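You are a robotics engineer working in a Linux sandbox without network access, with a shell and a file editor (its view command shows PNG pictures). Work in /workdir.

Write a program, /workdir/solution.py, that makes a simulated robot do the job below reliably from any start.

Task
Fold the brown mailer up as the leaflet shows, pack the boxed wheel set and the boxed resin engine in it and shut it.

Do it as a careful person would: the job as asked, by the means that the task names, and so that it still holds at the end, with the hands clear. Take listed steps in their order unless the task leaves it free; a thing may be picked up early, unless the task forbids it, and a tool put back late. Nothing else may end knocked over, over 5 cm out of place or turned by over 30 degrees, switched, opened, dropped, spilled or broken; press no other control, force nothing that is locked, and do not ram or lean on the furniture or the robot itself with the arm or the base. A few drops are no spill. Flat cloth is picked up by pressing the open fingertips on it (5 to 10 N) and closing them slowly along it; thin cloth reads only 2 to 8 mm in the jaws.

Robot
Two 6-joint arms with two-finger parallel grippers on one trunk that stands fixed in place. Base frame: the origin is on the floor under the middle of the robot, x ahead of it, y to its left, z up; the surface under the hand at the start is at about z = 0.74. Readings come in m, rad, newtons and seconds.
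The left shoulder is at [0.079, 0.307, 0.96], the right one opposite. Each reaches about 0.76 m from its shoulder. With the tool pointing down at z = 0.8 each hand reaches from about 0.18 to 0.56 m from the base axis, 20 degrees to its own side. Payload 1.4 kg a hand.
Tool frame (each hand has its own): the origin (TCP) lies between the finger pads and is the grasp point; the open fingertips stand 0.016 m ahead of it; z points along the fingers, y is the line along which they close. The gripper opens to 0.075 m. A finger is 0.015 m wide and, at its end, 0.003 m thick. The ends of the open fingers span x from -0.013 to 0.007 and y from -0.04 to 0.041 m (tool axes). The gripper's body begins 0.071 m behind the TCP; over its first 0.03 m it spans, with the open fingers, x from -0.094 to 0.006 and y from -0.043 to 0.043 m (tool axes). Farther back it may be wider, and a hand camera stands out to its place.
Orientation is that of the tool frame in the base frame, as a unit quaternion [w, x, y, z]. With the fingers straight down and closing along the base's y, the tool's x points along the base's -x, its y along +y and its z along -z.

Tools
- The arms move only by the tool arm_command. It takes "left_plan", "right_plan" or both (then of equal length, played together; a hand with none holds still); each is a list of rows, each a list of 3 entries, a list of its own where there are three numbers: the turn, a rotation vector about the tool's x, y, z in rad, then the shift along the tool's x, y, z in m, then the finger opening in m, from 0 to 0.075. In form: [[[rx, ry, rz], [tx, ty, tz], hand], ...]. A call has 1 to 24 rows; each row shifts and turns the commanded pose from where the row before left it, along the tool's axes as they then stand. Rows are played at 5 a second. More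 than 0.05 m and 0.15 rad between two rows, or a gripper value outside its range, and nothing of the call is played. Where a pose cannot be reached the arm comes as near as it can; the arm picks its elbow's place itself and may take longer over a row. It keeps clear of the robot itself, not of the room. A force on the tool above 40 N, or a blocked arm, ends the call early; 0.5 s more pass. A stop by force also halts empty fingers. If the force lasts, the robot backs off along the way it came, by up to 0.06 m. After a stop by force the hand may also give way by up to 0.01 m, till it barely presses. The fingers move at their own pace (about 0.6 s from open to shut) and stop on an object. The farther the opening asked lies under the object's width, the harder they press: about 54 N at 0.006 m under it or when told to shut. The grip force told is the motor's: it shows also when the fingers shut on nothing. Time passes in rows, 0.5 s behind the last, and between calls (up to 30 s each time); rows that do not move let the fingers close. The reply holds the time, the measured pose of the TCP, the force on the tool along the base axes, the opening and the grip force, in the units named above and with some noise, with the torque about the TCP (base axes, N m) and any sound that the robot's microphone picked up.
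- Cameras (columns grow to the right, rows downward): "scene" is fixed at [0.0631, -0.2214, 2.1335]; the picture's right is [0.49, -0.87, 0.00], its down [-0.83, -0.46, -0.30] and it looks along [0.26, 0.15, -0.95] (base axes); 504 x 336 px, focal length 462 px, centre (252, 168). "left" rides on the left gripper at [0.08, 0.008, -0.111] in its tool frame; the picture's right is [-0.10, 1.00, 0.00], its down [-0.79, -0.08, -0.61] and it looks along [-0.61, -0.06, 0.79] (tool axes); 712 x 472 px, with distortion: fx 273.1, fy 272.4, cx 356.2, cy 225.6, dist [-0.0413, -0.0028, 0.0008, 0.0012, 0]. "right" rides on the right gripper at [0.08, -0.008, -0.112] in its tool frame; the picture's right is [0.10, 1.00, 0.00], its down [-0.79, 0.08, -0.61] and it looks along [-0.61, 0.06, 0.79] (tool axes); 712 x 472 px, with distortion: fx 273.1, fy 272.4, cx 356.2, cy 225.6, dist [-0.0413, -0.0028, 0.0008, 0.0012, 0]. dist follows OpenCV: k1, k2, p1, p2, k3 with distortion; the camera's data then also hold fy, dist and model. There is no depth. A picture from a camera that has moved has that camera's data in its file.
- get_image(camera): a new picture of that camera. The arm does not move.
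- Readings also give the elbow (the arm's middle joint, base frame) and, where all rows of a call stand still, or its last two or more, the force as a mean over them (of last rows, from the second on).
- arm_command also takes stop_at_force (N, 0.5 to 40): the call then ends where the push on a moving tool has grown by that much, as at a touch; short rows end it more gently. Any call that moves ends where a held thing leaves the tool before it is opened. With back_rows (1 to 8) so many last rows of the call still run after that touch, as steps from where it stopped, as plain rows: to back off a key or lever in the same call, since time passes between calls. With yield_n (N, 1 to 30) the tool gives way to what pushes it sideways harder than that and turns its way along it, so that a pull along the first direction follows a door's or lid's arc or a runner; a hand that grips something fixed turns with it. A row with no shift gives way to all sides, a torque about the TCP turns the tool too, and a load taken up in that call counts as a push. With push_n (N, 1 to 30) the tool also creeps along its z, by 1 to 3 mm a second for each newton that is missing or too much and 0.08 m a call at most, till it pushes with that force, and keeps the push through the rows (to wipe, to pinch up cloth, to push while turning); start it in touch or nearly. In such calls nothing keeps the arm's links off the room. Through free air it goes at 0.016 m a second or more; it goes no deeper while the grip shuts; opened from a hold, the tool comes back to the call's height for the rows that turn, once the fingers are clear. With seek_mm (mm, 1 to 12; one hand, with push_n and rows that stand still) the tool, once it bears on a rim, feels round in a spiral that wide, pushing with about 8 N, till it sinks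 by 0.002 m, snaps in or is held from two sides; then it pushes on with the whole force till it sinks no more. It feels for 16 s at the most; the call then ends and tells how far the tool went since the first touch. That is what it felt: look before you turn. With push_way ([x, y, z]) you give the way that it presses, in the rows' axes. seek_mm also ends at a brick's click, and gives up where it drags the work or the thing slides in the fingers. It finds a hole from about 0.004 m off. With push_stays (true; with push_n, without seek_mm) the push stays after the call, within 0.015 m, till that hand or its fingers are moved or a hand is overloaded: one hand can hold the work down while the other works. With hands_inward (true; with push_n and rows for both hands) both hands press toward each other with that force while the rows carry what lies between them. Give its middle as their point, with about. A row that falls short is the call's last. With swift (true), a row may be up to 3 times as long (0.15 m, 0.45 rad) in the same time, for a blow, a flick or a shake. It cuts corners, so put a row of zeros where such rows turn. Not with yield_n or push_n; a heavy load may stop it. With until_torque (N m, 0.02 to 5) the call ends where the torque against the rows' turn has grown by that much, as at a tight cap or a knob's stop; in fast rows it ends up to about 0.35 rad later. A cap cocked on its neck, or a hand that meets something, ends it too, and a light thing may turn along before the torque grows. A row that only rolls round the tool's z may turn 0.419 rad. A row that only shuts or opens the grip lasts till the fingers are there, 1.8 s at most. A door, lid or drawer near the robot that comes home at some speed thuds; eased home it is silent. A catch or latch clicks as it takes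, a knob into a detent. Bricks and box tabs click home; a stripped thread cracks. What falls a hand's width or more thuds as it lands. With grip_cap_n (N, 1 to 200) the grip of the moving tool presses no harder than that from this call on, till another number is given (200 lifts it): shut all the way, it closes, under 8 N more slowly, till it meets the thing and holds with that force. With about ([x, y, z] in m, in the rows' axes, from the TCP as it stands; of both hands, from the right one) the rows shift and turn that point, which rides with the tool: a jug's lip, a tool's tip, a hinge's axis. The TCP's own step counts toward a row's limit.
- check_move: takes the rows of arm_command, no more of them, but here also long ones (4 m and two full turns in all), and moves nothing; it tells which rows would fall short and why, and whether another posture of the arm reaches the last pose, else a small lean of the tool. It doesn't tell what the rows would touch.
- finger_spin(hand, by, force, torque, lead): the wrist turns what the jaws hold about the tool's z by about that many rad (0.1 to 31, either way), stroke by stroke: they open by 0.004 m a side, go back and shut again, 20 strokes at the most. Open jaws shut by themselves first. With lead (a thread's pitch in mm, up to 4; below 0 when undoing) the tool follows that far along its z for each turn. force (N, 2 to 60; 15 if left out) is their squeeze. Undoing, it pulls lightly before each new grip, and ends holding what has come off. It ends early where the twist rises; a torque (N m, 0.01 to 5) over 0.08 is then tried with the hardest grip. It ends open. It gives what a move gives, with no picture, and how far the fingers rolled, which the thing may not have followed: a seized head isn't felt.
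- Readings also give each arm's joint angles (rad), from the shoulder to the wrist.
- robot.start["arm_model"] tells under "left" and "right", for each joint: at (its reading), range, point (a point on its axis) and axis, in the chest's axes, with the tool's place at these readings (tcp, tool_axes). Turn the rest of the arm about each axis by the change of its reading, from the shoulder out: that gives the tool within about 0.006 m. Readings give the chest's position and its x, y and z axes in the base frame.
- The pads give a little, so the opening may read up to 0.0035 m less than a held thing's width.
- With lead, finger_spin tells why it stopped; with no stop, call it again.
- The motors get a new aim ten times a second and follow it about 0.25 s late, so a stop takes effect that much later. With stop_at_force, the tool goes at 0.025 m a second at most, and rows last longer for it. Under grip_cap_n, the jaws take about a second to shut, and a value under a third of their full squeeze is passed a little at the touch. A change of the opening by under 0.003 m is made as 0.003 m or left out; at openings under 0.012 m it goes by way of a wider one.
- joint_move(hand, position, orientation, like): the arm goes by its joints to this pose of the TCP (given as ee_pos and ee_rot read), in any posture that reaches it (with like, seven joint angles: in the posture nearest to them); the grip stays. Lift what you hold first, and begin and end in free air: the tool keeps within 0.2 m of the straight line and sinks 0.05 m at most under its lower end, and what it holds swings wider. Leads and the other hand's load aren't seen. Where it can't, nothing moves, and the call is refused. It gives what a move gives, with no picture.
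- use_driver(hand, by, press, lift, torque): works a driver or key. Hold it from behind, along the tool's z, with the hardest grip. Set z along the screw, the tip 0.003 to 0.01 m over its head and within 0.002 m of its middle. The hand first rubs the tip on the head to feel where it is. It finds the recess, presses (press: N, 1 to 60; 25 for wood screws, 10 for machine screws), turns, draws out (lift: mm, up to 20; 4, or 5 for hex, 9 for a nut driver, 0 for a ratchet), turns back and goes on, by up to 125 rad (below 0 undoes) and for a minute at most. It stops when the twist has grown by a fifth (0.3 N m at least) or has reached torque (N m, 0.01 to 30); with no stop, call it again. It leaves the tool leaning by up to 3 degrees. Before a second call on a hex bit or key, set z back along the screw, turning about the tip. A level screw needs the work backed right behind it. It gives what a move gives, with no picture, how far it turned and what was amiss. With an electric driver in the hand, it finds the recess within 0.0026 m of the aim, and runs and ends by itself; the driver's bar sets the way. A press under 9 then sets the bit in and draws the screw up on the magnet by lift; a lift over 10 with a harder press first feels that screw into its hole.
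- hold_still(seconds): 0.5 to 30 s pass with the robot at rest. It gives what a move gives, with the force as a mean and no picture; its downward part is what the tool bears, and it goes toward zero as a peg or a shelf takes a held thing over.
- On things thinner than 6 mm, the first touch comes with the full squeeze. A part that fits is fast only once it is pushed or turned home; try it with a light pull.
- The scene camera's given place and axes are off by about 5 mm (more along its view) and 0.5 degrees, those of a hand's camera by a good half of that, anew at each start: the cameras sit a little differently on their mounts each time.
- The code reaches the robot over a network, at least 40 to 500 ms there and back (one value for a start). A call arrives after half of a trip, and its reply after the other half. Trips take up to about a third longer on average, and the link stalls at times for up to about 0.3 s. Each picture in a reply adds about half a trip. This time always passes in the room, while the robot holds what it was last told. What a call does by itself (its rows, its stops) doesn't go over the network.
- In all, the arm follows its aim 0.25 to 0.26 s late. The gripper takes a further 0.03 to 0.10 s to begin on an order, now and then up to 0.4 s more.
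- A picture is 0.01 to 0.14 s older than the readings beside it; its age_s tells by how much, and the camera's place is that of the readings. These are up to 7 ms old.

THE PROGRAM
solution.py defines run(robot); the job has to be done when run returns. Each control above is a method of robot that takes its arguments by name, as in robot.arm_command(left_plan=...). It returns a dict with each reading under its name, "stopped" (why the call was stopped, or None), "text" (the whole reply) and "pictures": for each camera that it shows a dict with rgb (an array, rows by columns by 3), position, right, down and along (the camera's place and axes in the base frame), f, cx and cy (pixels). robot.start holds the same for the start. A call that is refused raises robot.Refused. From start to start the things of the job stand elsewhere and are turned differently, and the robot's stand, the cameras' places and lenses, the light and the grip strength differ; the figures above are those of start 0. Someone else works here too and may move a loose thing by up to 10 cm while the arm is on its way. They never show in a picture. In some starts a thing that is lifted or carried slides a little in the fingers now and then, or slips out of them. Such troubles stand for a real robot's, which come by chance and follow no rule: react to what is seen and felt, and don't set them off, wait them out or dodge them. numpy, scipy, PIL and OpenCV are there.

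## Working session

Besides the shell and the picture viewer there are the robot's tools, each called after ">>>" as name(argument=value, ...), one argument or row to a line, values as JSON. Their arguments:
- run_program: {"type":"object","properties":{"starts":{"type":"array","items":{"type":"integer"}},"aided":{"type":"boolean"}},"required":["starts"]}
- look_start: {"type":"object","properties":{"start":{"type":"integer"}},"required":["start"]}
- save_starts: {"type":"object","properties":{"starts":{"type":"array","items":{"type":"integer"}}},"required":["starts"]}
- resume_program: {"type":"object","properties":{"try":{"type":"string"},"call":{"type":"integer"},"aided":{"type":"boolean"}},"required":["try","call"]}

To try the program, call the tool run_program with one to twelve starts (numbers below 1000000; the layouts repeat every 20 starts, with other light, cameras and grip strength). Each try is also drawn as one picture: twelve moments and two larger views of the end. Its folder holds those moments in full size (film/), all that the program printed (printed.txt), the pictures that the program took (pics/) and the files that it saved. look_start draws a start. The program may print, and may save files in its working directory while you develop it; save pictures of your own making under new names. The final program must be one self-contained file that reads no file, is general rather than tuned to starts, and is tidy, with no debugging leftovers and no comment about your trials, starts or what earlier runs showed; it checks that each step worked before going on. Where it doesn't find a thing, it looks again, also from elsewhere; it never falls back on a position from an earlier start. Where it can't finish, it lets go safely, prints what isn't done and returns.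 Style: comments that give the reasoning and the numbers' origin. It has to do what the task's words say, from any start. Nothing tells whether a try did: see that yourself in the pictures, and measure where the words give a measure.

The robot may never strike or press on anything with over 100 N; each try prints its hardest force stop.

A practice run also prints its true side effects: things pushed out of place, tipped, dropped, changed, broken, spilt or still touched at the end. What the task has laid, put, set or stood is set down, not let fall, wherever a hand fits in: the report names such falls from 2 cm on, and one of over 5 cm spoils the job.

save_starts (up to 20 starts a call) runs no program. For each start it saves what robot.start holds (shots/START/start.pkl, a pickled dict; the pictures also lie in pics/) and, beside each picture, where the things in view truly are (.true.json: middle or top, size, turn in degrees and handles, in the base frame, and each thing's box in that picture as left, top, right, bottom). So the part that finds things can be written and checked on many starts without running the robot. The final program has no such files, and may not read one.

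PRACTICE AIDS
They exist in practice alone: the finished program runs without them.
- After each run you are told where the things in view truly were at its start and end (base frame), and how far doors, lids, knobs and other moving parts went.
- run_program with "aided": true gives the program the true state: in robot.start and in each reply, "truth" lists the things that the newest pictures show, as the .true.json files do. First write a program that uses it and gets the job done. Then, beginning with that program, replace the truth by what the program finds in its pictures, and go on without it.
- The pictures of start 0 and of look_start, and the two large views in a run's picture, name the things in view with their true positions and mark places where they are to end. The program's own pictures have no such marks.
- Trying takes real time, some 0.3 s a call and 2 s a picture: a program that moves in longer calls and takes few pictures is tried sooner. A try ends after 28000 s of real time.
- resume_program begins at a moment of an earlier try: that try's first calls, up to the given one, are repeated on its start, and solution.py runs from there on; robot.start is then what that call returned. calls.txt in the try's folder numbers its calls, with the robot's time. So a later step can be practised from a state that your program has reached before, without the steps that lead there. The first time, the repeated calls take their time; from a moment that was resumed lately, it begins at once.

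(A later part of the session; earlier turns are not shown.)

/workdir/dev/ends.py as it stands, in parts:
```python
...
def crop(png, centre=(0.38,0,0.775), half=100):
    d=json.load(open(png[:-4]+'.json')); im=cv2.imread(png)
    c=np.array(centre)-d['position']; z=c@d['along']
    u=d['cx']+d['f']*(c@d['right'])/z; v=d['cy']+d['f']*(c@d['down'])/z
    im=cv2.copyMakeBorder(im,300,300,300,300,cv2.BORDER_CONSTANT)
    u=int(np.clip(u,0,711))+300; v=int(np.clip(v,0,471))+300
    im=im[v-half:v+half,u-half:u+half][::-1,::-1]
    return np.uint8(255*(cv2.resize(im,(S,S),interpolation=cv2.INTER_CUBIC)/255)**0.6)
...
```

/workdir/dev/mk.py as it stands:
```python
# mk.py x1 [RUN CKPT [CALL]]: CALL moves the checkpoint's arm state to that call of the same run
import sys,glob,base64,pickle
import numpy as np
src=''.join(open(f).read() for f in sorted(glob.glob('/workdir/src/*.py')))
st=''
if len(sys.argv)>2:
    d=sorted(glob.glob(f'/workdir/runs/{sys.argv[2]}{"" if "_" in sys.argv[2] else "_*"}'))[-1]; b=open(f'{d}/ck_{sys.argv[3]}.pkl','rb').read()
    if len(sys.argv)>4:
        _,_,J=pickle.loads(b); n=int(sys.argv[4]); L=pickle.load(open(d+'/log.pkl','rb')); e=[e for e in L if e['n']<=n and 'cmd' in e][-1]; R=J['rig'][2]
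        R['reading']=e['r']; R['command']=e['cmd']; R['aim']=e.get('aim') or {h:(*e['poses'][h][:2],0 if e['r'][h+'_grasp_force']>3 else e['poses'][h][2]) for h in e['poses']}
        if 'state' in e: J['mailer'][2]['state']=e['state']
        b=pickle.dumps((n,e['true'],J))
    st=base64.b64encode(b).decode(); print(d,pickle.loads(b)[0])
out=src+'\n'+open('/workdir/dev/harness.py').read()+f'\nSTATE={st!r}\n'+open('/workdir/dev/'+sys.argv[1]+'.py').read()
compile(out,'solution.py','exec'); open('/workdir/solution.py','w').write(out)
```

>>> run_program(
  starts=[230,231,232,233,234,235,236,237,238,239],
  aided=false,
)

```text
start 230: the program ran to its end; ended at 1207 s after 575 calls; force stops 0; side effects: none; picture: runs/103_start230/film.png
truly, at the start (base frame, m): brown mailer middle [0.276, -0.022, 0.741], turned -89.0 degrees; boxed wheel set middle [0.388, 0.24, 0.749], turned -169.0 degrees; brown mailer inside top [0.28, -0.022, 0.743], turned -89.0 degrees; boxed resin engine middle [0.477, -0.295, 0.749], turned -16.0 degrees; brown mailer right outer wall middle [0.278, -0.147, 0.741], turned to -0.0 degrees (shut 90.0, open 0.0); brown mailer left back ear middle [0.361, 0.095, 0.741], turned to 0.0 degrees (shut 90.0, open 0.0); brown mailer left outer wall middle [0.274, 0.103, 0.741], turned to -0.0 degrees (shut 90.0, open 0.0); brown mailer right back ear middle [0.364, -0.135, 0.741], turned to 0.0 degrees (shut 90.0, open 0.0); brown mailer left wall top middle [0.274, 0.138, 0.741], turned to 0.0 degrees (shut 90.0, open 0.0); brown mailer right wall top middle [0.278, -0.181, 0.741], turned to 0.0 degrees (shut 90.0, open 0.0); brown mailer left inner wall middle [0.273, 0.172, 0.741], turned to 0.0 degrees (shut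 90.0, open 0.0); brown mailer right inner wall middle [0.279, -0.216, 0.741], turned to 0.0 degrees (shut 90.0, open 0.0); brown mailer back wall middle [0.364, -0.02, 0.741], turned to -0.0 degrees (shut 90.0, open 0.0); brown mailer right front ear middle [0.191, -0.138, 0.741], turned to -0.0 degrees (shut 90.0, open 0.0); brown mailer left lid wing middle [0.449, 0.086, 0.741], turned to 0.0 degrees (shut 90.0, open 0.0); brown mailer left front ear middle [0.188, 0.092, 0.741], turned to -0.0 degrees (shut 90.0, open 0.0)
truly, at the end (base frame, m): brown mailer right wall top middle [0.37, -0.094, 0.804], turned to 92.6 degrees (shut 90.0, open 0.0); brown mailer left wall top middle [0.366, 0.086, 0.804], turned to 92.7 degrees (shut 90.0, open 0.0); folded blue t-shirt middle [0.46, 0.703, 0.771], turned -89.0 degrees; brown mailer right outer wall middle [0.37, -0.097, 0.773], turned to 89.6 degrees (shut 90.0, open 0.0); brown mailer right inner wall middle [0.37, -0.09, 0.773], turned to 86.7 degrees (shut 90.0, open 0.0); brown mailer left outer wall middle [0.366, 0.09, 0.773], turned to 89.6 degrees (shut 90.0, open 0.0); brown mailer left inner wall middle [0.366, 0.082, 0.773], turned to 86.6 degrees (shut 90.0, open 0.0); brown mailer left lid wing middle [0.367, 0.077, 0.779], turned to 93.3 degrees (shut 90.0, open 0.0); folded blue t-shirt middle [0.463, 0.707, 0.75], turned -91.0 degrees; brown mailer lid middle [0.368, -0.004, 0.802], turned to 91.2 degrees (shut 90.0, open 0.0); brown mailer front wall middle [0.311, -0.005, 0.773], turned to 89.3 degrees (shut 90.0, open 0.0)
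truly, parts that move: brown mailer right outer wall turns from 90 (shut) to 0 (open) degrees: -0 at the start, -0.9 to 111 on the way, 89.6 at the end; brown mailer left back ear turns from 90 (shut) to 0 (open) degrees: 0 at the start, -9.4 to 114.7 on the way, 89.5 at the end; brown mailer left outer wall turns from 90 (shut) to 0 (open) degrees: -0 at the start, -11.1 to 94.7 on the way, 89.6 at the end; brown mailer right back ear turns from 90 (shut) to 0 (open) degrees: 0 at the start, -5.5 to 146 on the way, 89.5 at the end; brown mailer left wall top turns from 90 (shut) to 0 (open) degrees: 0 at the start, -1.5 to 94.1 on the way, 92.7 at the end; brown mailer right wall top turns from 90 (shut) to 0 (open) degrees: 0 at the start, -1.4 to 94 on the way, 92.6 at the end; brown mailer left inner wall turns from 90 (shut) to 0 (open) degrees: 0 at the start, 0 to 134.4 on the way, 86.6 at the end; brown mailer right inner wall turns from 90 (shut) to 0 (open) degrees: 0 at the start, 0 to 139.4 on the way, 86.7 at the end
The mailer is folded, packed and shut.

start 231: the program ran to its end; ended at 1212 s after 593 calls; force stops 0; side effects: none; picture: runs/103_start231/film.png
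truly, at the start (base frame, m): brown mailer middle [0.315, 0.056, 0.741], turned -100.0 degrees; boxed wheel set middle [0.482, 0.266, 0.749], turned -141.0 degrees; brown mailer inside top [0.319, 0.055, 0.743], turned -100.0 degrees; boxed resin engine middle [0.568, -0.283, 0.749], turned 60.0 degrees; brown mailer left inner wall middle [0.347, 0.247, 0.741], turned to 0.0 degrees (shut 90.0, open 0.0); brown mailer left wall top middle [0.342, 0.213, 0.741], turned to 0.0 degrees (shut 90.0, open 0.0); brown mailer left front ear middle [0.249, 0.183, 0.741], turned to -0.0 degrees (shut 90.0, open 0.0); brown mailer right inner wall middle [0.282, -0.136, 0.741], turned to 0.0 degrees (shut 90.0, open 0.0); brown mailer left outer wall middle [0.336, 0.179, 0.741], turned to -0.0 degrees (shut 90.0, open 0.0); brown mailer right wall top middle [0.288, -0.102, 0.741], turned to 0.0 degrees (shut 90.0, open 0.0); folded blue t-shirt middle [0.56, 0.653, 0.771], turned -89.0 degrees; folded blue t-shirt middle [0.563, 0.657, 0.75], turned -91.0 degrees; brown mailer left back ear middle [0.419, 0.154, 0.741], turned to 0.0 degrees (shut 90.0, open 0.0); brown mailer right outer wall middle [0.294, -0.068, 0.741], turned to -0.0 degrees (shut 90.0, open 0.0)
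truly, at the end (base frame, m): brown mailer right wall top middle [0.376, -0.09, 0.804], turned to 92.7 degrees (shut 90.0, open 0.0); brown mailer left wall top middle [0.377, 0.09, 0.804], turned to 92.8 degrees (shut 90.0, open 0.0); brown mailer right outer wall middle [0.376, -0.093, 0.773], turned to 89.6 degrees (shut 90.0, open 0.0); brown mailer left outer wall middle [0.377, 0.094, 0.773], turned to 89.6 degrees (shut 90.0, open 0.0); brown mailer right inner wall middle [0.376, -0.086, 0.773], turned to 86.6 degrees (shut 90.0, open 0.0); brown mailer left inner wall middle [0.377, 0.086, 0.773], turned to 86.6 degrees (shut 90.0, open 0.0); folded blue t-shirt middle [0.56, 0.653, 0.771], turned -89.0 degrees; brown mailer left lid wing middle [0.378, 0.08, 0.779], turned to 94.4 degrees (shut 90.0, open 0.0); folded blue t-shirt middle [0.563, 0.657, 0.75], turned -91.0 degrees; brown mailer lid middle [0.377, 0.0, 0.802], turned to 91.2 degrees (shut 90.0, open 0.0)
truly, parts that move: brown mailer left inner wall turns from 90 (shut) to 0 (open) degrees: 0 at the start, 0 to 131.4 on the way, 86.6 at the end; brown mailer left wall top turns from 90 (shut) to 0 (open) degrees: 0 at the start, -1.5 to 94.1 on the way, 92.8 at the end; brown mailer left front ear turns from 90 (shut) to 0 (open) degrees: -0 at the start, -3.8 to 115.9 on the way, 89.5 at the end; brown mailer right inner wall turns from 90 (shut) to 0 (open) degrees: 0 at the start, 0 to 138.7 on the way, 86.6 at the end; brown mailer left outer wall turns from 90 (shut) to 0 (open) degrees: -0 at the start, -0 to 94.5 on the way, 89.6 at the end; brown mailer right wall top turns from 90 (shut) to 0 (open) degrees: 0 at the start, -1.4 to 94.1 on the way, 92.7 at the end; brown mailer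 left back ear turns from 90 (shut) to 0 (open) degrees: 0 at the start, -8.9 to 115.3 on the way, 89.5 at the end; brown mailer right outer wall turns from 90 (shut) to 0 (open) degrees: -0 at the start, -0.4 to 106 on the way, 89.6 at the end
The mailer is folded, packed and shut.

start 232: the program ran to its end; ended at 1166 s after 566 calls; force stops 0; side effects: none; picture: runs/103_start232/film.png
truly, at the start (base frame, m): brown mailer middle [0.316, 0.052, 0.741], turned -81.0 degrees; boxed wheel set middle [0.509, 0.297, 0.749], turned 158.0 degrees; brown mailer inside top [0.32, 0.053, 0.743], turned -81.0 degrees; boxed resin engine middle [0.502, -0.194, 0.749], turned -144.0 degrees; folded blue t-shirt middle [0.56, 0.703, 0.771], turned -89.0 degrees; folded blue t-shirt middle [0.563, 0.707, 0.75], turned -91.0 degrees; brown mailer right inner wall middle [0.347, -0.139, 0.741], turned to 0.0 degrees (shut 90.0, open 0.0); brown mailer left inner wall middle [0.286, 0.244, 0.741], turned to 0.0 degrees (shut 90.0, open 0.0); brown mailer right wall top middle [0.341, -0.106, 0.741], turned to 0.0 degrees (shut 90.0, open 0.0); brown mailer left wall top middle [0.291, 0.21, 0.741], turned to 0.0 degrees (shut 90.0, open 0.0); brown mailer right front ear middle [0.249, -0.075, 0.741], turned to -0.0 degrees (shut 90.0, open 0.0); brown mailer right outer wall middle [0.336, -0.071, 0.741], turned to -0.0 degrees (shut 90.0, open 0.0); brown mailer left outer wall middle [0.297, 0.176, 0.741], turned to -0.0 degrees (shut 90.0, open 0.0); brown mailer left back ear middle [0.384, 0.179, 0.741], turned to 0.0 degrees (shut 90.0, open 0.0)
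truly, at the end (base frame, m): brown mailer right wall top middle [0.362, -0.094, 0.804], turned to 92.7 degrees (shut 90.0, open 0.0); brown mailer left wall top middle [0.352, 0.086, 0.804], turned to 92.7 degrees (shut 90.0, open 0.0); brown mailer right outer wall middle [0.363, -0.098, 0.773], turned to 89.6 degrees (shut 90.0, open 0.0); brown mailer left outer wall middle [0.352, 0.089, 0.773], turned to 89.6 degrees (shut 90.0, open 0.0); brown mailer right inner wall middle [0.362, -0.091, 0.773], turned to 86.6 degrees (shut 90.0, open 0.0); brown mailer left inner wall middle [0.352, 0.082, 0.773], turned to 86.7 degrees (shut 90.0, open 0.0); brown mailer left lid wing middle [0.353, 0.076, 0.779], turned to 93.4 degrees (shut 90.0, open 0.0); folded blue t-shirt middle [0.56, 0.703, 0.771], turned -89.0 degrees; folded blue t-shirt middle [0.563, 0.707, 0.75], turned -91.0 degrees; brown mailer lid middle [0.357, -0.004, 0.802], turned to 91.2 degrees (shut 90.0, open 0.0); brown mailer front wall middle [0.3, -0.008, 0.773], turned to 89.2 degrees (shut 90.0, open 0.0)
truly, parts that move: brown mailer right inner wall turns from 90 (shut) to 0 (open) degrees: 0 at the start, 0 to 139.7 on the way, 86.6 at the end; brown mailer left inner wall turns from 90 (shut) to 0 (open) degrees: 0 at the start, 0 to 130.7 on the way, 86.7 at the end; brown mailer right wall top turns from 90 (shut) to 0 (open) degrees: 0 at the start, -1.2 to 94.1 on the way, 92.7 at the end; brown mailer left wall top turns from 90 (shut) to 0 (open) degrees: 0 at the start, -1.5 to 94 on the way, 92.7 at the end; brown mailer right front ear turns from 90 (shut) to 0 (open) degrees: -0 at the start, -4 to 148.8 on the way, 89.5 at the end; brown mailer right outer wall turns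 from 90 (shut) to 0 (open) degrees: -0 at the start, -0.9 to 110.5 on the way, 89.6 at the end; brown mailer left outer wall turns from 90 (shut) to 0 (open) degrees: -0 at the start, -0.1 to 94.7 on the way, 89.6 at the end; brown mailer left back ear turns from 90 (shut) to 0 (open) degrees: 0 at the start, -9.7 to 115 on the way, 89.5 at the end
The mailer is folded, packed and shut.

start 233: the program ran to its end; ended at 1239 s after 550 calls; force stops 0; side effects: none; picture: runs/103_start233/film.png
truly, at the start (base frame, m): brown mailer middle [0.336, 0.039, 0.741], turned -87.0 degrees; boxed wheel set middle [0.502, 0.267, 0.749], turned 129.0 degrees; brown mailer inside top [0.34, 0.039, 0.743], turned -87.0 degrees; boxed resin engine middle [0.51, -0.259, 0.749], turned -137.0 degrees; folded blue t-shirt middle [0.56, 0.703, 0.771], turned -89.0 degrees; folded blue t-shirt middle [0.563, 0.707, 0.75], turned -91.0 degrees; brown mailer right inner wall middle [0.346, -0.155, 0.741], turned to 0.0 degrees (shut 90.0, open 0.0); brown mailer left inner wall middle [0.326, 0.233, 0.741], turned to 0.0 degrees (shut 90.0, open 0.0); brown mailer right wall top middle [0.344, -0.12, 0.741], turned to 0.0 degrees (shut 90.0, open 0.0); brown mailer left wall top middle [0.328, 0.199, 0.741], turned to 0.0 degrees (shut 90.0, open 0.0); brown mailer right front ear middle [0.256, -0.08, 0.741], turned to -0.0 degrees (shut 90.0, open 0.0); brown mailer right outer wall middle [0.343, -0.086, 0.741], turned to -0.0 degrees (shut 90.0, open 0.0); brown mailer left outer wall middle [0.329, 0.164, 0.741], turned to -0.0 degrees (shut 90.0, open 0.0)
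truly, at the end (base frame, m): brown mailer right wall top middle [0.375, -0.094, 0.804], turned to 92.7 degrees (shut 90.0, open 0.0); brown mailer right outer wall middle [0.375, -0.097, 0.773], turned to 89.6 degrees (shut 90.0, open 0.0); brown mailer left wall top middle [0.372, 0.086, 0.804], turned to 92.7 degrees (shut 90.0, open 0.0); brown mailer right inner wall middle [0.375, -0.09, 0.773], turned to 86.6 degrees (shut 90.0, open 0.0); brown mailer left outer wall middle [0.372, 0.09, 0.773], turned to 89.6 degrees (shut 90.0, open 0.0); brown mailer left inner wall middle [0.372, 0.083, 0.773], turned to 86.6 degrees (shut 90.0, open 0.0); brown mailer left lid wing middle [0.373, 0.077, 0.779], turned to 93.5 degrees (shut 90.0, open 0.0); folded blue t-shirt middle [0.56, 0.703, 0.771], turned -89.0 degrees; folded blue t-shirt middle [0.563, 0.707, 0.75], turned -91.0 degrees; brown mailer lid middle [0.374, -0.004, 0.802], turned to 91.2 degrees (shut 90.0, open 0.0); brown mailer front wall middle [0.317, -0.005, 0.773], turned to 89.2 degrees (shut 90.0, open 0.0)
truly, parts that move: brown mailer right inner wall turns from 90 (shut) to 0 (open) degrees: 0 at the start, 0 to 138.8 on the way, 86.6 at the end; brown mailer left inner wall turns from 90 (shut) to 0 (open) degrees: 0 at the start, 0 to 130.2 on the way, 86.6 at the end; brown mailer right wall top turns from 90 (shut) to 0 (open) degrees: 0 at the start, -1.3 to 94.1 on the way, 92.7 at the end; brown mailer left wall top turns from 90 (shut) to 0 (open) degrees: 0 at the start, -1.5 to 94.1 on the way, 92.7 at the end; brown mailer right front ear turns from 90 (shut) to 0 (open) degrees: -0 at the start, -3.5 to 149.5 on the way, 89.5 at the end; brown mailer right outer wall turns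 from 90 (shut) to 0 (open) degrees: -0 at the start, -2.7 to 111.2 on the way, 89.6 at the end; brown mailer left outer wall turns from 90 (shut) to 0 (open) degrees: -0 at the start, -0 to 93 on the way, 89.6 at the end; brown mailer left front ear turns from 90 (shut) to 0 (open) degrees: -0 at the start, -3.5 to 116 on the way, 89.5 at the end
The mailer is folded, packed and shut.

start 234: the program ran to its end; ended at 1346 s after 641 calls; force stops 0; side effects: none; picture: runs/103_start234/film.png
truly, at the start (base frame, m): brown mailer middle [0.253, -0.026, 0.741], turned -116.0 degrees; boxed wheel set middle [0.446, 0.226, 0.749], turned -135.0 degrees; brown mailer inside top [0.256, -0.028, 0.743], turned -116.0 degrees; boxed resin engine middle [0.469, -0.28, 0.749], turned -44.0 degrees; brown mailer left wall top middle [0.323, 0.117, 0.741], turned to 0.0 degrees (shut 90.0, open 0.0); brown mailer left inner wall middle [0.339, 0.148, 0.741], turned to 0.0 degrees (shut 90.0, open 0.0); brown mailer left outer wall middle [0.308, 0.086, 0.741], turned to -0.0 degrees (shut 90.0, open 0.0); brown mailer left front ear middle [0.226, 0.115, 0.741], turned to -0.0 degrees (shut 90.0, open 0.0); brown mailer left back ear middle [0.381, 0.038, 0.741], turned to 0.0 degrees (shut 90.0, open 0.0); brown mailer front wall middle [0.174, 0.012, 0.741], turned to 0.0 degrees (shut 90.0, open 0.0); brown mailer back wall middle [0.332, -0.065, 0.741], turned to -0.0 degrees (shut 90.0, open 0.0); brown mailer left lid wing middle [0.456, -0.009, 0.741], turned to 0.0 degrees (shut 90.0, open 0.0); brown mailer lid middle [0.409, -0.104, 0.741], turned to -0.0 degrees (shut 90.0, open 0.0); brown mailer right inner wall middle [0.167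, -0.2, 0.741], turned to 0.0 degrees (shut 90.0, open 0.0); brown mailer right front ear middle [0.124, -0.091, 0.741], turned to -0.0 degrees (shut 90.0, open 0.0); brown mailer right outer wall middle [0.197, -0.138, 0.741], turned to -0.0 degrees (shut 90.0, open 0.0)
truly, at the end (base frame, m): brown mailer middle [0.478, -0.001, 0.741], turned -89.0 degrees; boxed wheel set middle [0.468, 0.038, 0.752], turned -178.0 degrees; boxed resin engine middle [0.472, -0.038, 0.752], turned 1.0 degrees; folded blue t-shirt middle [0.46, 0.703, 0.771], turned -89.0 degrees; folded blue t-shirt middle [0.463, 0.707, 0.75], turned -91.0 degrees; brown mailer right wall top middle [0.478, -0.091, 0.804], turned to 92.5 degrees (shut 90.0, open 0.0); brown mailer right lid wing middle [0.475, -0.081, 0.817], turned to 93.2 degrees (shut 90.0, open 0.0); brown mailer left wall top middle [0.477, 0.09, 0.804], turned to 92.6 degrees (shut 90.0, open 0.0); brown mailer left lid wing middle [0.473, 0.08, 0.817], turned to 92.6 degrees (shut 90.0, open 0.0); brown mailer right outer wall middle [0.478, -0.094, 0.773], turned to 89.6 degrees (shut 90.0, open 0.0); brown mailer left outer wall middle [0.477, 0.093, 0.773], turned to 89.6 degrees (shut 90.0, open 0.0); brown mailer right inner wall middle [0.478, -0.087, 0.773], turned to 86.8 degrees (shut 90.0, open 0.0); brown mailer left inner wall middle [0.477, 0.086, 0.773], turned to 86.8 degrees (shut 90.0, open 0.0); brown mailer tuck flap middle [0.419, -0.001, 0.853], turned to 66.0 degrees (shut 90.0, open 0.0)
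truly, parts that move: brown mailer left wall top turns from 90 (shut) to 0 (open) degrees: 0 at the start, -1.4 to 94.1 on the way, 92.6 at the end; brown mailer left inner wall turns from 90 (shut) to 0 (open) degrees: 0 at the start, -0.1 to 132.4 on the way, 86.8 at the end; brown mailer left outer wall turns from 90 (shut) to 0 (open) degrees: -0 at the start, -0.1 to 94.3 on the way, 89.6 at the end; brown mailer left front ear turns from 90 (shut) to 0 (open) degrees: -0 at the start, -4.2 to 115.7 on the way, 89.5 at the end; brown mailer left back ear turns from 90 (shut) to 0 (open) degrees: 0 at the start, -8.9 to 115.7 on the way, 89.5 at the end; brown mailer front wall turns from 90 (shut) to 0 (open) degrees: 0 at the start, 0 to 136.8 on the way, 90.9 at the end; brown mailer back wall turns from 90 (shut) to 0 (open) degrees: -0 at the start, -0 to 91.2 on the way, 91.2 at the end; brown mailer left lid wing turns from 90 (shut) to 0 (open) degrees: 0 at the start, -24.3 to 162.9 on the way, 92.6 at the end
Stopped: could not tuck the lid in. Not done: shut the mailer.

start 235: the program ran to its end; ended at 1283 s after 636 calls; force stops 0; side effects: none; picture: runs/103_start235/film.png
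truly, at the start (base frame, m): brown mailer middle [0.307, 0.154, 0.741], turned -110.0 degrees; boxed wheel set middle [0.502, 0.341, 0.749], turned 119.0 degrees; brown mailer inside top [0.311, 0.152, 0.743], turned -110.0 degrees; boxed resin engine middle [0.457, -0.259, 0.749], turned 113.0 degrees; brown mailer right inner wall middle [0.242, -0.029, 0.741], turned to 0.0 degrees (shut 90.0, open 0.0); brown mailer right wall top middle [0.254, 0.003, 0.741], turned to 0.0 degrees (shut 90.0, open 0.0); brown mailer right outer wall middle [0.265, 0.036, 0.741], turned to -0.0 degrees (shut 90.0, open 0.0); brown mailer right back ear middle [0.35, 0.016, 0.741], turned to 0.0 degrees (shut 90.0, open 0.0); brown mailer right front ear middle [0.187, 0.074, 0.741], turned to -0.0 degrees (shut 90.0, open 0.0); brown mailer right lid wing middle [0.437, -0.004, 0.741], turned to 0.0 degrees (shut 90.0, open 0.0); brown mailer back wall middle [0.39, 0.124, 0.741], turned to -0.0 degrees (shut 90.0, open 0.0); brown mailer left front ear middle [0.264, 0.291, 0.741], turned to -0.0 degrees (shut 90.0, open 0.0); brown mailer left inner wall middle [0.372, 0.336, 0.741], turned to 0.0 degrees (shut 90.0, open 0.0); brown mailer front wall middle [0.225, 0.183, 0.741], turned to 0.0 degrees (shut 90.0, open 0.0); brown mailer lid middle [0.472, 0.095, 0.741], turned to -0.0 degrees (shut 90.0, open 0.0); brown mailer left wall top middle [0.361, 0.304, 0.741], turned to 0.0 degrees (shut 90.0, open 0.0)
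truly, at the end (base frame, m): brown mailer right wall top middle [0.368, -0.099, 0.804], turned to 92.9 degrees (shut 90.0, open 0.0); brown mailer right outer wall middle [0.368, -0.102, 0.773], turned to 89.6 degrees (shut 90.0, open 0.0); brown mailer right inner wall middle [0.368, -0.095, 0.773], turned to 86.4 degrees (shut 90.0, open 0.0); brown mailer left wall top middle [0.376, 0.081, 0.804], turned to 93.3 degrees (shut 90.0, open 0.0); brown mailer left outer wall middle [0.376, 0.085, 0.773], turned to 89.6 degrees (shut 90.0, open 0.0); brown mailer left inner wall middle [0.376, 0.078, 0.773], turned to 86.0 degrees (shut 90.0, open 0.0); brown mailer left lid wing middle [0.377, 0.072, 0.779], turned to 92.2 degrees (shut 90.0, open 0.0); folded blue t-shirt middle [0.51, 0.753, 0.771], turned -89.0 degrees; brown mailer lid middle [0.373, -0.009, 0.802], turned to 91.1 degrees (shut 90.0, open 0.0); folded blue t-shirt middle [0.513, 0.757, 0.75], turned -91.0 degrees; brown mailer front wall middle [0.315, -0.006, 0.773], turned to 89.2 degrees (shut 90.0, open 0.0); brown mailer tuck flap middle [0.319, -0.006, 0.772], turned to 89.5 degrees (shut 90.0, open 0.0)
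truly, parts that move: brown mailer right inner wall turns from 90 (shut) to 0 (open) degrees: 0 at the start, 0 to 139.8 on the way, 86.4 at the end; brown mailer right wall top turns from 90 (shut) to 0 (open) degrees: 0 at the start, -1.3 to 94.2 on the way, 92.9 at the end; brown mailer right outer wall turns from 90 (shut) to 0 (open) degrees: -0 at the start, -1.1 to 107.8 on the way, 89.6 at the end; brown mailer right back ear turns from 90 (shut) to 0 (open) degrees: 0 at the start, -5.8 to 136.4 on the way, 89.5 at the end; brown mailer right front ear turns from 90 (shut) to 0 (open) degrees: -0 at the start, -5.4 to 140.1 on the way, 89.5 at the end; brown mailer right lid wing turns from 90 (shut) to 0 (open) degrees: 0 at the start, -1.9 to 164.1 on the way, 92.5 at the end; brown mailer back wall turns from 90 (shut) to 0 (open) degrees: -0 at the start, -0 to 94 on the way, 91.2 at the end; brown mailer left front ear turns from 90 (shut) to 0 (open) degrees: -0 at the start, -5.4 to 116 on the way, 89.5 at the end
The mailer is folded, packed and shut.

start 236: the program ran to its end; ended at 1318 s after 556 calls; force stops 0; side effects: none; picture: runs/103_start236/film.png
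truly, at the start (base frame, m): brown mailer middle [0.39, -0.045, 0.741], turned -90.0 degrees; boxed wheel set middle [0.571, 0.188, 0.749], turned -130.0 degrees; brown mailer inside top [0.394, -0.045, 0.743], turned -90.0 degrees; boxed resin engine middle [0.573, -0.282, 0.749], turned -49.0 degrees; brown mailer right inner wall middle [0.39, -0.24, 0.741], turned to 0.0 degrees (shut 90.0, open 0.0); brown mailer right wall top middle [0.39, -0.205, 0.741], turned to 0.0 degrees (shut 90.0, open 0.0); brown mailer left inner wall middle [0.389, 0.149, 0.741], turned to 0.0 degrees (shut 90.0, open 0.0); folded blue t-shirt middle [0.56, 0.653, 0.771], turned -89.0 degrees; brown mailer right front ear middle [0.303, -0.161, 0.741], turned to -0.0 degrees (shut 90.0, open 0.0); folded blue t-shirt middle [0.563, 0.657, 0.75], turned -91.0 degrees; brown mailer right outer wall middle [0.39, -0.17, 0.741], turned to -0.0 degrees (shut 90.0, open 0.0); brown mailer left wall top middle [0.389, 0.114, 0.741], turned to 0.0 degrees (shut 90.0, open 0.0); brown mailer left front ear middle [0.303, 0.069, 0.741], turned to -0.0 degrees (shut 90.0, open 0.0)
truly, at the end (base frame, m): brown mailer left wall top middle [0.355, 0.096, 0.804], turned to 92.7 degrees (shut 90.0, open 0.0); brown mailer left outer wall middle [0.355, 0.099, 0.773], turned to 89.6 degrees (shut 90.0, open 0.0); brown mailer right wall top middle [0.367, -0.084, 0.804], turned to 93.3 degrees (shut 90.0, open 0.0); brown mailer left inner wall middle [0.355, 0.092, 0.773], turned to 86.6 degrees (shut 90.0, open 0.0); brown mailer left lid wing middle [0.357, 0.085, 0.779], turned to 95.3 degrees (shut 90.0, open 0.0); brown mailer right outer wall middle [0.367, -0.088, 0.773], turned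 to 89.6 degrees (shut 90.0, open 0.0); brown mailer right inner wall middle [0.367, -0.081, 0.773], turned to 86.0 degrees (shut 90.0, open 0.0); folded blue t-shirt middle [0.56, 0.653, 0.771], turned -89.0 degrees; folded blue t-shirt middle [0.563, 0.657, 0.75], turned -91.0 degrees; brown mailer lid middle [0.361, 0.006, 0.802], turned to 91.2 degrees (shut 90.0, open 0.0)
truly, parts that move: brown mailer right inner wall turns from 90 (shut) to 0 (open) degrees: 0 at the start, 0 to 138.3 on the way, 86 at the end; brown mailer right wall top turns from 90 (shut) to 0 (open) degrees: 0 at the start, -1.5 to 94.9 on the way, 93.3 at the end; brown mailer left inner wall turns from 90 (shut) to 0 (open) degrees: 0 at the start, 0 to 135 on the way, 86.6 at the end; brown mailer right front ear turns from 90 (shut) to 0 (open) degrees: -0 at the start, -4 to 149.1 on the way, 89.5 at the end; brown mailer right outer wall turns from 90 (shut) to 0 (open) degrees: -0 at the start, -2.7 to 111.1 on the way, 89.6 at the end; brown mailer left wall top turns from 90 (shut) to 0 (open) degrees: 0 at the start, -1.5 to 94.1 on the way, 92.7 at the end; brown mailer left front ear turns from 90 (shut) to 0 (open) degrees: -0 at the start, -4 to 115.4 on the way, 89.5 at the end; brown mailer left outer wall turns from 90 (shut) to 0 (open) degrees: -0 at the start, -0 to 94.3 on the way, 89.6 at the end
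The mailer is folded, packed and shut.

start 237: the program ran to its end; ended at 1212 s after 553 calls; force stops 0; side effects: none; picture: runs/103_start237/film.png
truly, at the start (base frame, m): brown mailer middle [0.312, 0.01, 0.741], turned -78.0 degrees; boxed wheel set middle [0.518, 0.26, 0.749], turned 20.0 degrees; brown mailer inside top [0.316, 0.011, 0.743], turned -78.0 degrees; boxed resin engine middle [0.52, -0.241, 0.749], turned -103.0 degrees; folded blue t-shirt middle [0.51, 0.653, 0.771], turned -89.0 degrees; folded blue t-shirt middle [0.513, 0.657, 0.75], turned -91.0 degrees; brown mailer right inner wall middle [0.352, -0.18, 0.741], turned to 0.0 degrees (shut 90.0, open 0.0); brown mailer left inner wall middle [0.273, 0.2, 0.741], turned to 0.0 degrees (shut 90.0, open 0.0); brown mailer right wall top middle [0.345, -0.146, 0.741], turned to 0.0 degrees (shut 90.0, open 0.0); brown mailer left wall top middle [0.28, 0.167, 0.741], turned to 0.0 degrees (shut 90.0, open 0.0); brown mailer left back ear middle [0.374, 0.14, 0.741], turned to 0.0 degrees (shut 90.0, open 0.0)
truly, at the end (base frame, m): folded blue t-shirt middle [0.51, 0.653, 0.771], turned -89.0 degrees; brown mailer right wall top middle [0.352, -0.088, 0.804], turned to 92.7 degrees (shut 90.0, open 0.0); brown mailer left wall top middle [0.355, 0.093, 0.804], turned to 93.3 degrees (shut 90.0, open 0.0); brown mailer right outer wall middle [0.352, -0.091, 0.773], turned to 89.6 degrees (shut 90.0, open 0.0); folded blue t-shirt middle [0.513, 0.657, 0.75], turned -91.0 degrees; brown mailer left outer wall middle [0.355, 0.096, 0.773], turned to 89.6 degrees (shut 90.0, open 0.0); brown mailer right inner wall middle [0.352, -0.084, 0.773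], turned to 86.7 degrees (shut 90.0, open 0.0); brown mailer left inner wall middle [0.355, 0.089, 0.773], turned to 86.0 degrees (shut 90.0, open 0.0); brown mailer left lid wing middle [0.356, 0.083, 0.779], turned to 93.5 degrees (shut 90.0, open 0.0); brown mailer lid middle [0.354, 0.003, 0.802], turned to 91.2 degrees (shut 90.0, open 0.0)
truly, parts that move: brown mailer right inner wall turns from 90 (shut) to 0 (open) degrees: 0 at the start, 0 to 138.7 on the way, 86.7 at the end; brown mailer left inner wall turns from 90 (shut) to 0 (open) degrees: 0 at the start, 0 to 131.3 on the way, 86 at the end; brown mailer right wall top turns from 90 (shut) to 0 (open) degrees: 0 at the start, -1.3 to 94 on the way, 92.7 at the end; brown mailer left wall top turns from 90 (shut) to 0 (open) degrees: 0 at the start, -1.4 to 94.9 on the way, 93.3 at the end; brown mailer left back ear turns from 90 (shut) to 0 (open) degrees: 0 at the start, -10.7 to 114 on the way, 89.5 at the end; brown mailer left outer wall turns from 90 (shut) to 0 (open) degrees: -0 at the start, -0 to 92.8 on the way, 89.6 at the end; brown mailer right outer wall turns from 90 (shut) to 0 (open) degrees: -0 at the start, -1.9 to 110 on the way, 89.6 at the end; brown mailer right front ear turns from 90 (shut) to 0 (open) degrees: -0 at the start, -4 to 147.2 on the way, 89.5 at the end
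The mailer is folded, packed and shut.

start 238: the program ran to its end; ended at 1133 s after 558 calls; force stops 0; side effects: none; picture: runs/103_start238/film.png
truly, at the start (base frame, m): brown mailer middle [0.283, 0.05, 0.741], turned -65.0 degrees; boxed wheel set middle [0.396, 0.325, 0.749], turned -56.0 degrees; brown mailer inside top [0.287, 0.052, 0.743], turned -65.0 degrees; boxed resin engine middle [0.437, -0.251, 0.749], turned -59.0 degrees; brown mailer right outer wall middle [0.335, -0.064, 0.741], turned to -0.0 degrees (shut 90.0, open 0.0); brown mailer right wall top middle [0.35, -0.095, 0.741], turned to 0.0 degrees (shut 90.0, open 0.0); brown mailer right inner wall middle [0.364, -0.127, 0.741], turned to 0.0 degrees (shut 90.0, open 0.0); brown mailer right front ear middle [0.252, -0.091, 0.741], turned to -0.0 degrees (shut 90.0, open 0.0); brown mailer right back ear middle [0.41, -0.018, 0.741], turned to 0.0 degrees (shut 90.0, open 0.0); brown mailer front wall middle [0.203, 0.014, 0.741], turned to 0.0 degrees (shut 90.0, open 0.0); brown mailer back wall middle [0.363, 0.087, 0.741], turned to -0.0 degrees (shut 90.0, open 0.0); folded blue t-shirt middle [0.46, 0.703, 0.771], turned -89.0 degrees; brown mailer right lid wing middle [0.486, 0.027, 0.741], turned to 0.0 degrees (shut 90.0, open 0.0); folded blue t-shirt middle [0.463, 0.707, 0.75], turned -91.0 degrees; brown mailer lid middle [0.442, 0.123, 0.741], turned to -0.0 degrees (shut 90.0, open 0.0); brown mailer left front ear middle [0.157, 0.119, 0.741], turned to -0.0 degrees (shut 90.0, open 0.0)
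truly, at the end (base frame, m): brown mailer right wall top middle [0.365, -0.096, 0.804], turned to 92.6 degrees (shut 90.0, open 0.0); brown mailer right outer wall middle [0.365, -0.099, 0.773], turned to 89.6 degrees (shut 90.0, open 0.0); folded blue t-shirt middle [0.46, 0.703, 0.771], turned -89.0 degrees; brown mailer right inner wall middle [0.365, -0.092, 0.773], turned to 86.7 degrees (shut 90.0, open 0.0); brown mailer left wall top middle [0.358, 0.085, 0.804], turned to 92.7 degrees (shut 90.0, open 0.0); brown mailer left outer wall middle [0.358, 0.088, 0.773], turned to 89.6 degrees (shut 90.0, open 0.0); folded blue t-shirt middle [0.463, 0.707, 0.75], turned -91.0 degrees; brown mailer left inner wall middle [0.358, 0.081, 0.773], turned to 86.6 degrees (shut 90.0, open 0.0); brown mailer left lid wing middle [0.359, 0.076, 0.779], turned to 91.8 degrees (shut 90.0, open 0.0); brown mailer lid middle [0.362, -0.005, 0.802], turned to 91.1 degrees (shut 90.0, open 0.0); brown mailer front wall middle [0.305, -0.008, 0.773], turned to 89.2 degrees (shut 90.0, open 0.0)
truly, parts that move: brown mailer right outer wall turns from 90 (shut) to 0 (open) degrees: -0 at the start, -2.2 to 108.7 on the way, 89.6 at the end; brown mailer right wall top turns from 90 (shut) to 0 (open) degrees: 0 at the start, -1.4 to 94 on the way, 92.6 at the end; brown mailer right inner wall turns from 90 (shut) to 0 (open) degrees: 0 at the start, 0 to 139.4 on the way, 86.7 at the end; brown mailer right front ear turns from 90 (shut) to 0 (open) degrees: -0 at the start, -2.1 to 141.8 on the way, 89.5 at the end; brown mailer right back ear turns from 90 (shut) to 0 (open) degrees: 0 at the start, -5.8 to 140.1 on the way, 89.5 at the end; brown mailer front wall turns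 from 90 (shut) to 0 (open) degrees: 0 at the start, 0 to 135.5 on the way, 89.2 at the end; brown mailer back wall turns from 90 (shut) to 0 (open) degrees: -0 at the start, -0 to 91.2 on the way, 91.2 at the end; brown mailer right lid wing turns from 90 (shut) to 0 (open) degrees: 0 at the start, -1.8 to 162.7 on the way, 92 at the end
The mailer is folded, packed and shut.

start 239: the program ran to its end; ended at 1224 s after 561 calls; force stops 0; side effects: none; picture: runs/103_start239/film.png
truly, at the start (base frame, m): brown mailer middle [0.299, -0.094, 0.741], turned -103.0 degrees; boxed wheel set middle [0.475, 0.149, 0.749], turned 132.0 degrees; brown mailer inside top [0.303, -0.095, 0.743], turned -103.0 degrees; boxed resin engine middle [0.44, -0.417, 0.749], turned 96.0 degrees; brown mailer right inner wall middle [0.255, -0.283, 0.741], turned to 0.0 degrees (shut 90.0, open 0.0); brown mailer right wall top middle [0.263, -0.25, 0.741], turned to 0.0 degrees (shut 90.0, open 0.0); brown mailer right back ear middle [0.357, -0.226, 0.741], turned to 0.0 degrees (shut 90.0, open 0.0); brown mailer right outer wall middle [0.271, -0.216, 0.741], turned to -0.0 degrees (shut 90.0, open 0.0); folded blue t-shirt middle [0.51, 0.553, 0.771], turned -89.0 degrees; brown mailer right lid wing middle [0.445, -0.237, 0.741], turned to 0.0 degrees (shut 90.0, open 0.0); brown mailer right front ear middle [0.189, -0.186, 0.741], turned to -0.0 degrees (shut 90.0, open 0.0); folded blue t-shirt middle [0.513, 0.557, 0.75], turned -91.0 degrees; brown mailer back wall middle [0.385, -0.115, 0.741], turned to -0.0 degrees (shut 90.0, open 0.0); brown mailer lid middle [0.469, -0.134, 0.741], turned to -0.0 degrees (shut 90.0, open 0.0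); brown mailer front wall middle [0.214, -0.074, 0.741], turned to 0.0 degrees (shut 90.0, open 0.0); brown mailer left inner wall middle [0.344, 0.095, 0.741], turned to 0.0 degrees (shut 90.0, open 0.0)
truly, at the end (base frame, m): brown mailer middle [0.372, -0.006, 0.741], turned -91.0 degrees; folded blue t-shirt middle [0.51, 0.553, 0.771], turned -89.0 degrees; folded blue t-shirt middle [0.513, 0.557, 0.75], turned -91.0 degrees; brown mailer right wall top middle [0.37, -0.096, 0.804], turned to 92.7 degrees (shut 90.0, open 0.0); brown mailer right outer wall middle [0.37, -0.1, 0.773], turned to 89.6 degrees (shut 90.0, open 0.0); brown mailer left wall top middle [0.374, 0.084, 0.804], turned to 92.8 degrees (shut 90.0, open 0.0); brown mailer right inner wall middle [0.37, -0.093, 0.773], turned to 86.6 degrees (shut 90.0, open 0.0); brown mailer left outer wall middle [0.374, 0.087, 0.773], turned to 89.6 degrees (shut 90.0, open 0.0); brown mailer left inner wall middle [0.374, 0.08, 0.773], turned to 86.6 degrees (shut 90.0, open 0.0); brown mailer left lid wing middle [0.375, 0.074, 0.779], turned to 93.9 degrees (shut 90.0, open 0.0); brown mailer lid middle [0.372, -0.006, 0.802], turned to 91.2 degrees (shut 90.0, open 0.0); brown mailer front wall middle [0.315, -0.005, 0.773], turned to 89.2 degrees (shut 90.0, open 0.0)
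truly, parts that move: brown mailer right inner wall turns from 90 (shut) to 0 (open) degrees: 0 at the start, 0 to 140.3 on the way, 86.6 at the end; brown mailer right wall top turns from 90 (shut) to 0 (open) degrees: 0 at the start, -1.3 to 94 on the way, 92.7 at the end; brown mailer right back ear turns from 90 (shut) to 0 (open) degrees: 0 at the start, -5.4 to 134.8 on the way, 89.5 at the end; brown mailer right outer wall turns from 90 (shut) to 0 (open) degrees: -0 at the start, -0.9 to 106.3 on the way, 89.6 at the end; brown mailer right lid wing turns from 90 (shut) to 0 (open) degrees: 0 at the start, -1.5 to 162.4 on the way, 92.2 at the end; brown mailer right front ear turns from 90 (shut) to 0 (open) degrees: -0 at the start, -3.4 to 137.2 on the way, 89.5 at the end; brown mailer back wall turns from 90 (shut) to 0 (open) degrees: -0 at the start, -0 to 93.8 on the way, 91.2 at the end; brown mailer lid turns from 90 (shut) to 0 (open) degrees: -0 at the start, -11.6 to 91.2 on the way, 91.2 at the end
The mailer is folded, packed and shut.
```

```bash
cd /workdir && cat > dev/seq.py <<'EOF'
# seq.py RUNDIR CAM FROM TO : crops of the hand pictures, counted from the end
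import sys, glob, json, numpy as np, cv2
r,cam,a,b=sys.argv[1],sys.argv[2],int(sys.argv[3]),int(sys.argv[4])
key=lambda f:int(f.split('/')[-1].split('_')[0])
fs=sorted(glob.glob(f'/workdir/runs/{r}/pics/*_{cam}.png'),key=key)[a:b or None]; T=[]
for f in fs:
    d=json.load(open(f[:-4]+'.json')); im=cv2.imread(f)
    c=np.array((0.41,0,0.82))-d['position']; z=max(c@d['along'],0.05)
    u=np.clip(d['cx']+d['f']*(c@d['right'])/z,0,711); v=np.clip(d['cy']+d['f']*(c@d['down'])/z,0,471)
    half=int(min(230,0.15*d['f']/z))
    im=cv2.copyMakeBorder(im,300,300,300,300,cv2.BORDER_CONSTANT); u=int(u)+300; v=int(v)+300
    t=np.uint8(255*(cv2.resize(im[v-half:v+half,u-half:u+half][::-1,::-1],(250,250),interpolation=cv2.INTER_CUBIC)/255)**0.8)
    cv2.putText(t,str(key(f)),(4,240),0,0.55,(0,0,255),2); T.append(t)
while len(T)%6: T.append(T[0]*0)
cv2.imwrite('/tmp/seq.png',np.vstack([np.hstack(T[i:i+6]) for i in range(0,len(T),6)]))
EOF
python3 dev/seq.py 103_start234 right -24 0
```

```text
(no output)
```

View /tmp/seq.png

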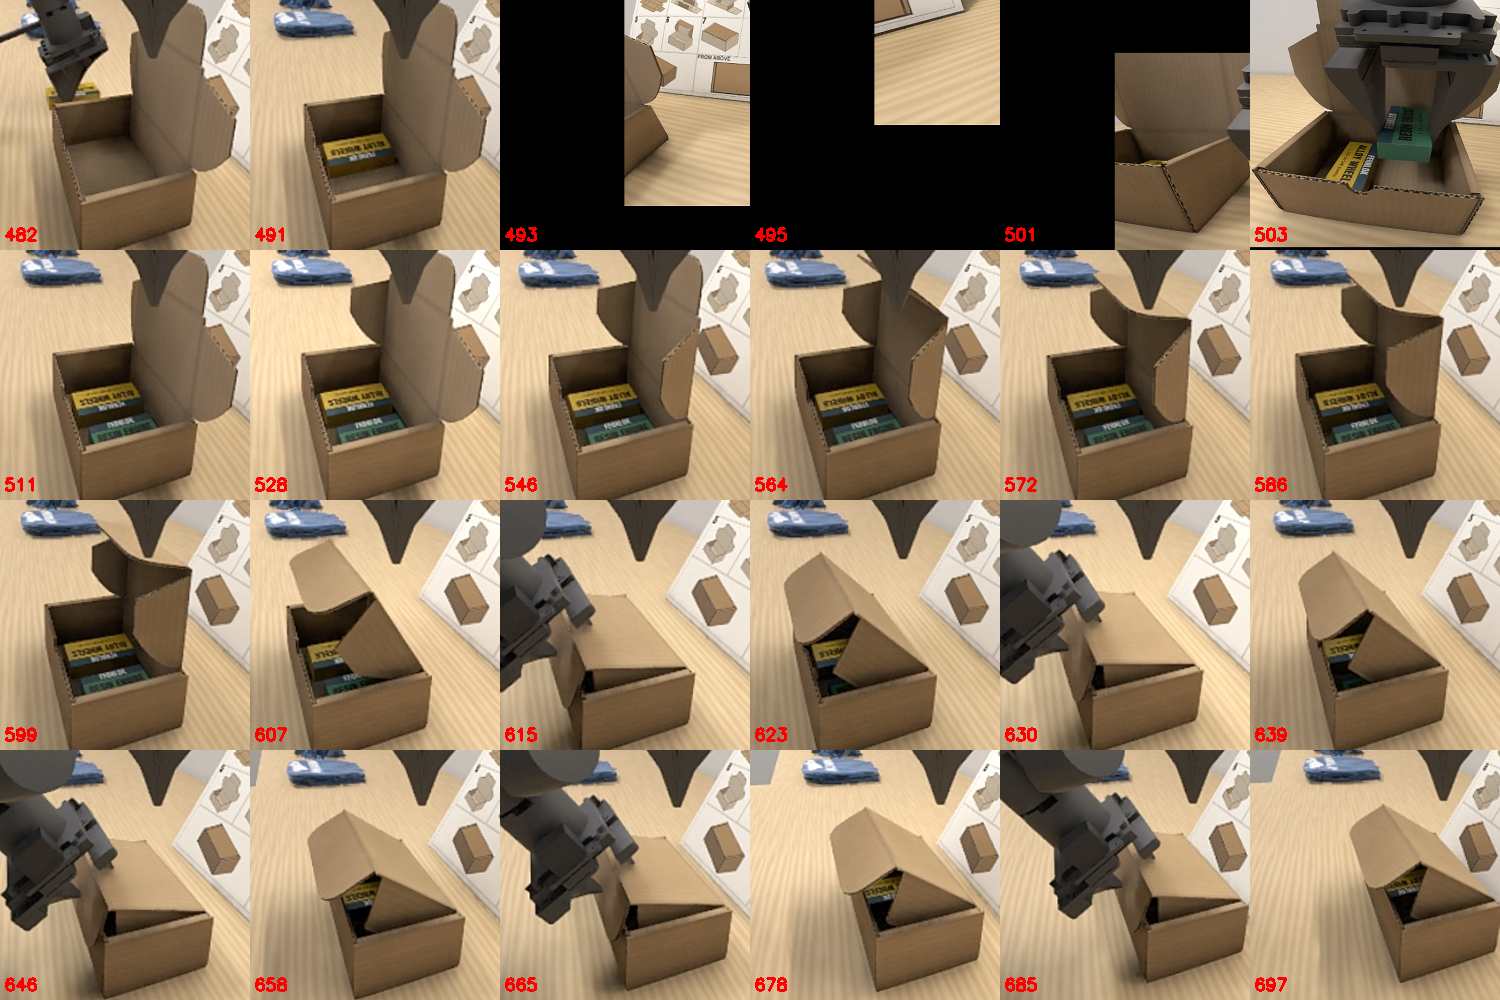

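```bash
cd /workdir && python3 dev/seq.py 103_start234 left -12 0; python3 dev/mk.py x1; tail -4 solution.py
```

```text
        job.__dict__.setdefault('latched',{h for h in HANDS if job.mailer[h+' top']>76}); job.resuming=True; job.seen=job.mailer.moved(0); job.survey()
    if getattr(job,'flat',None) is None: job.prepare()
    if job.mailer['left wing']<40: job.fold(); job.pack()
    job.shut()
```

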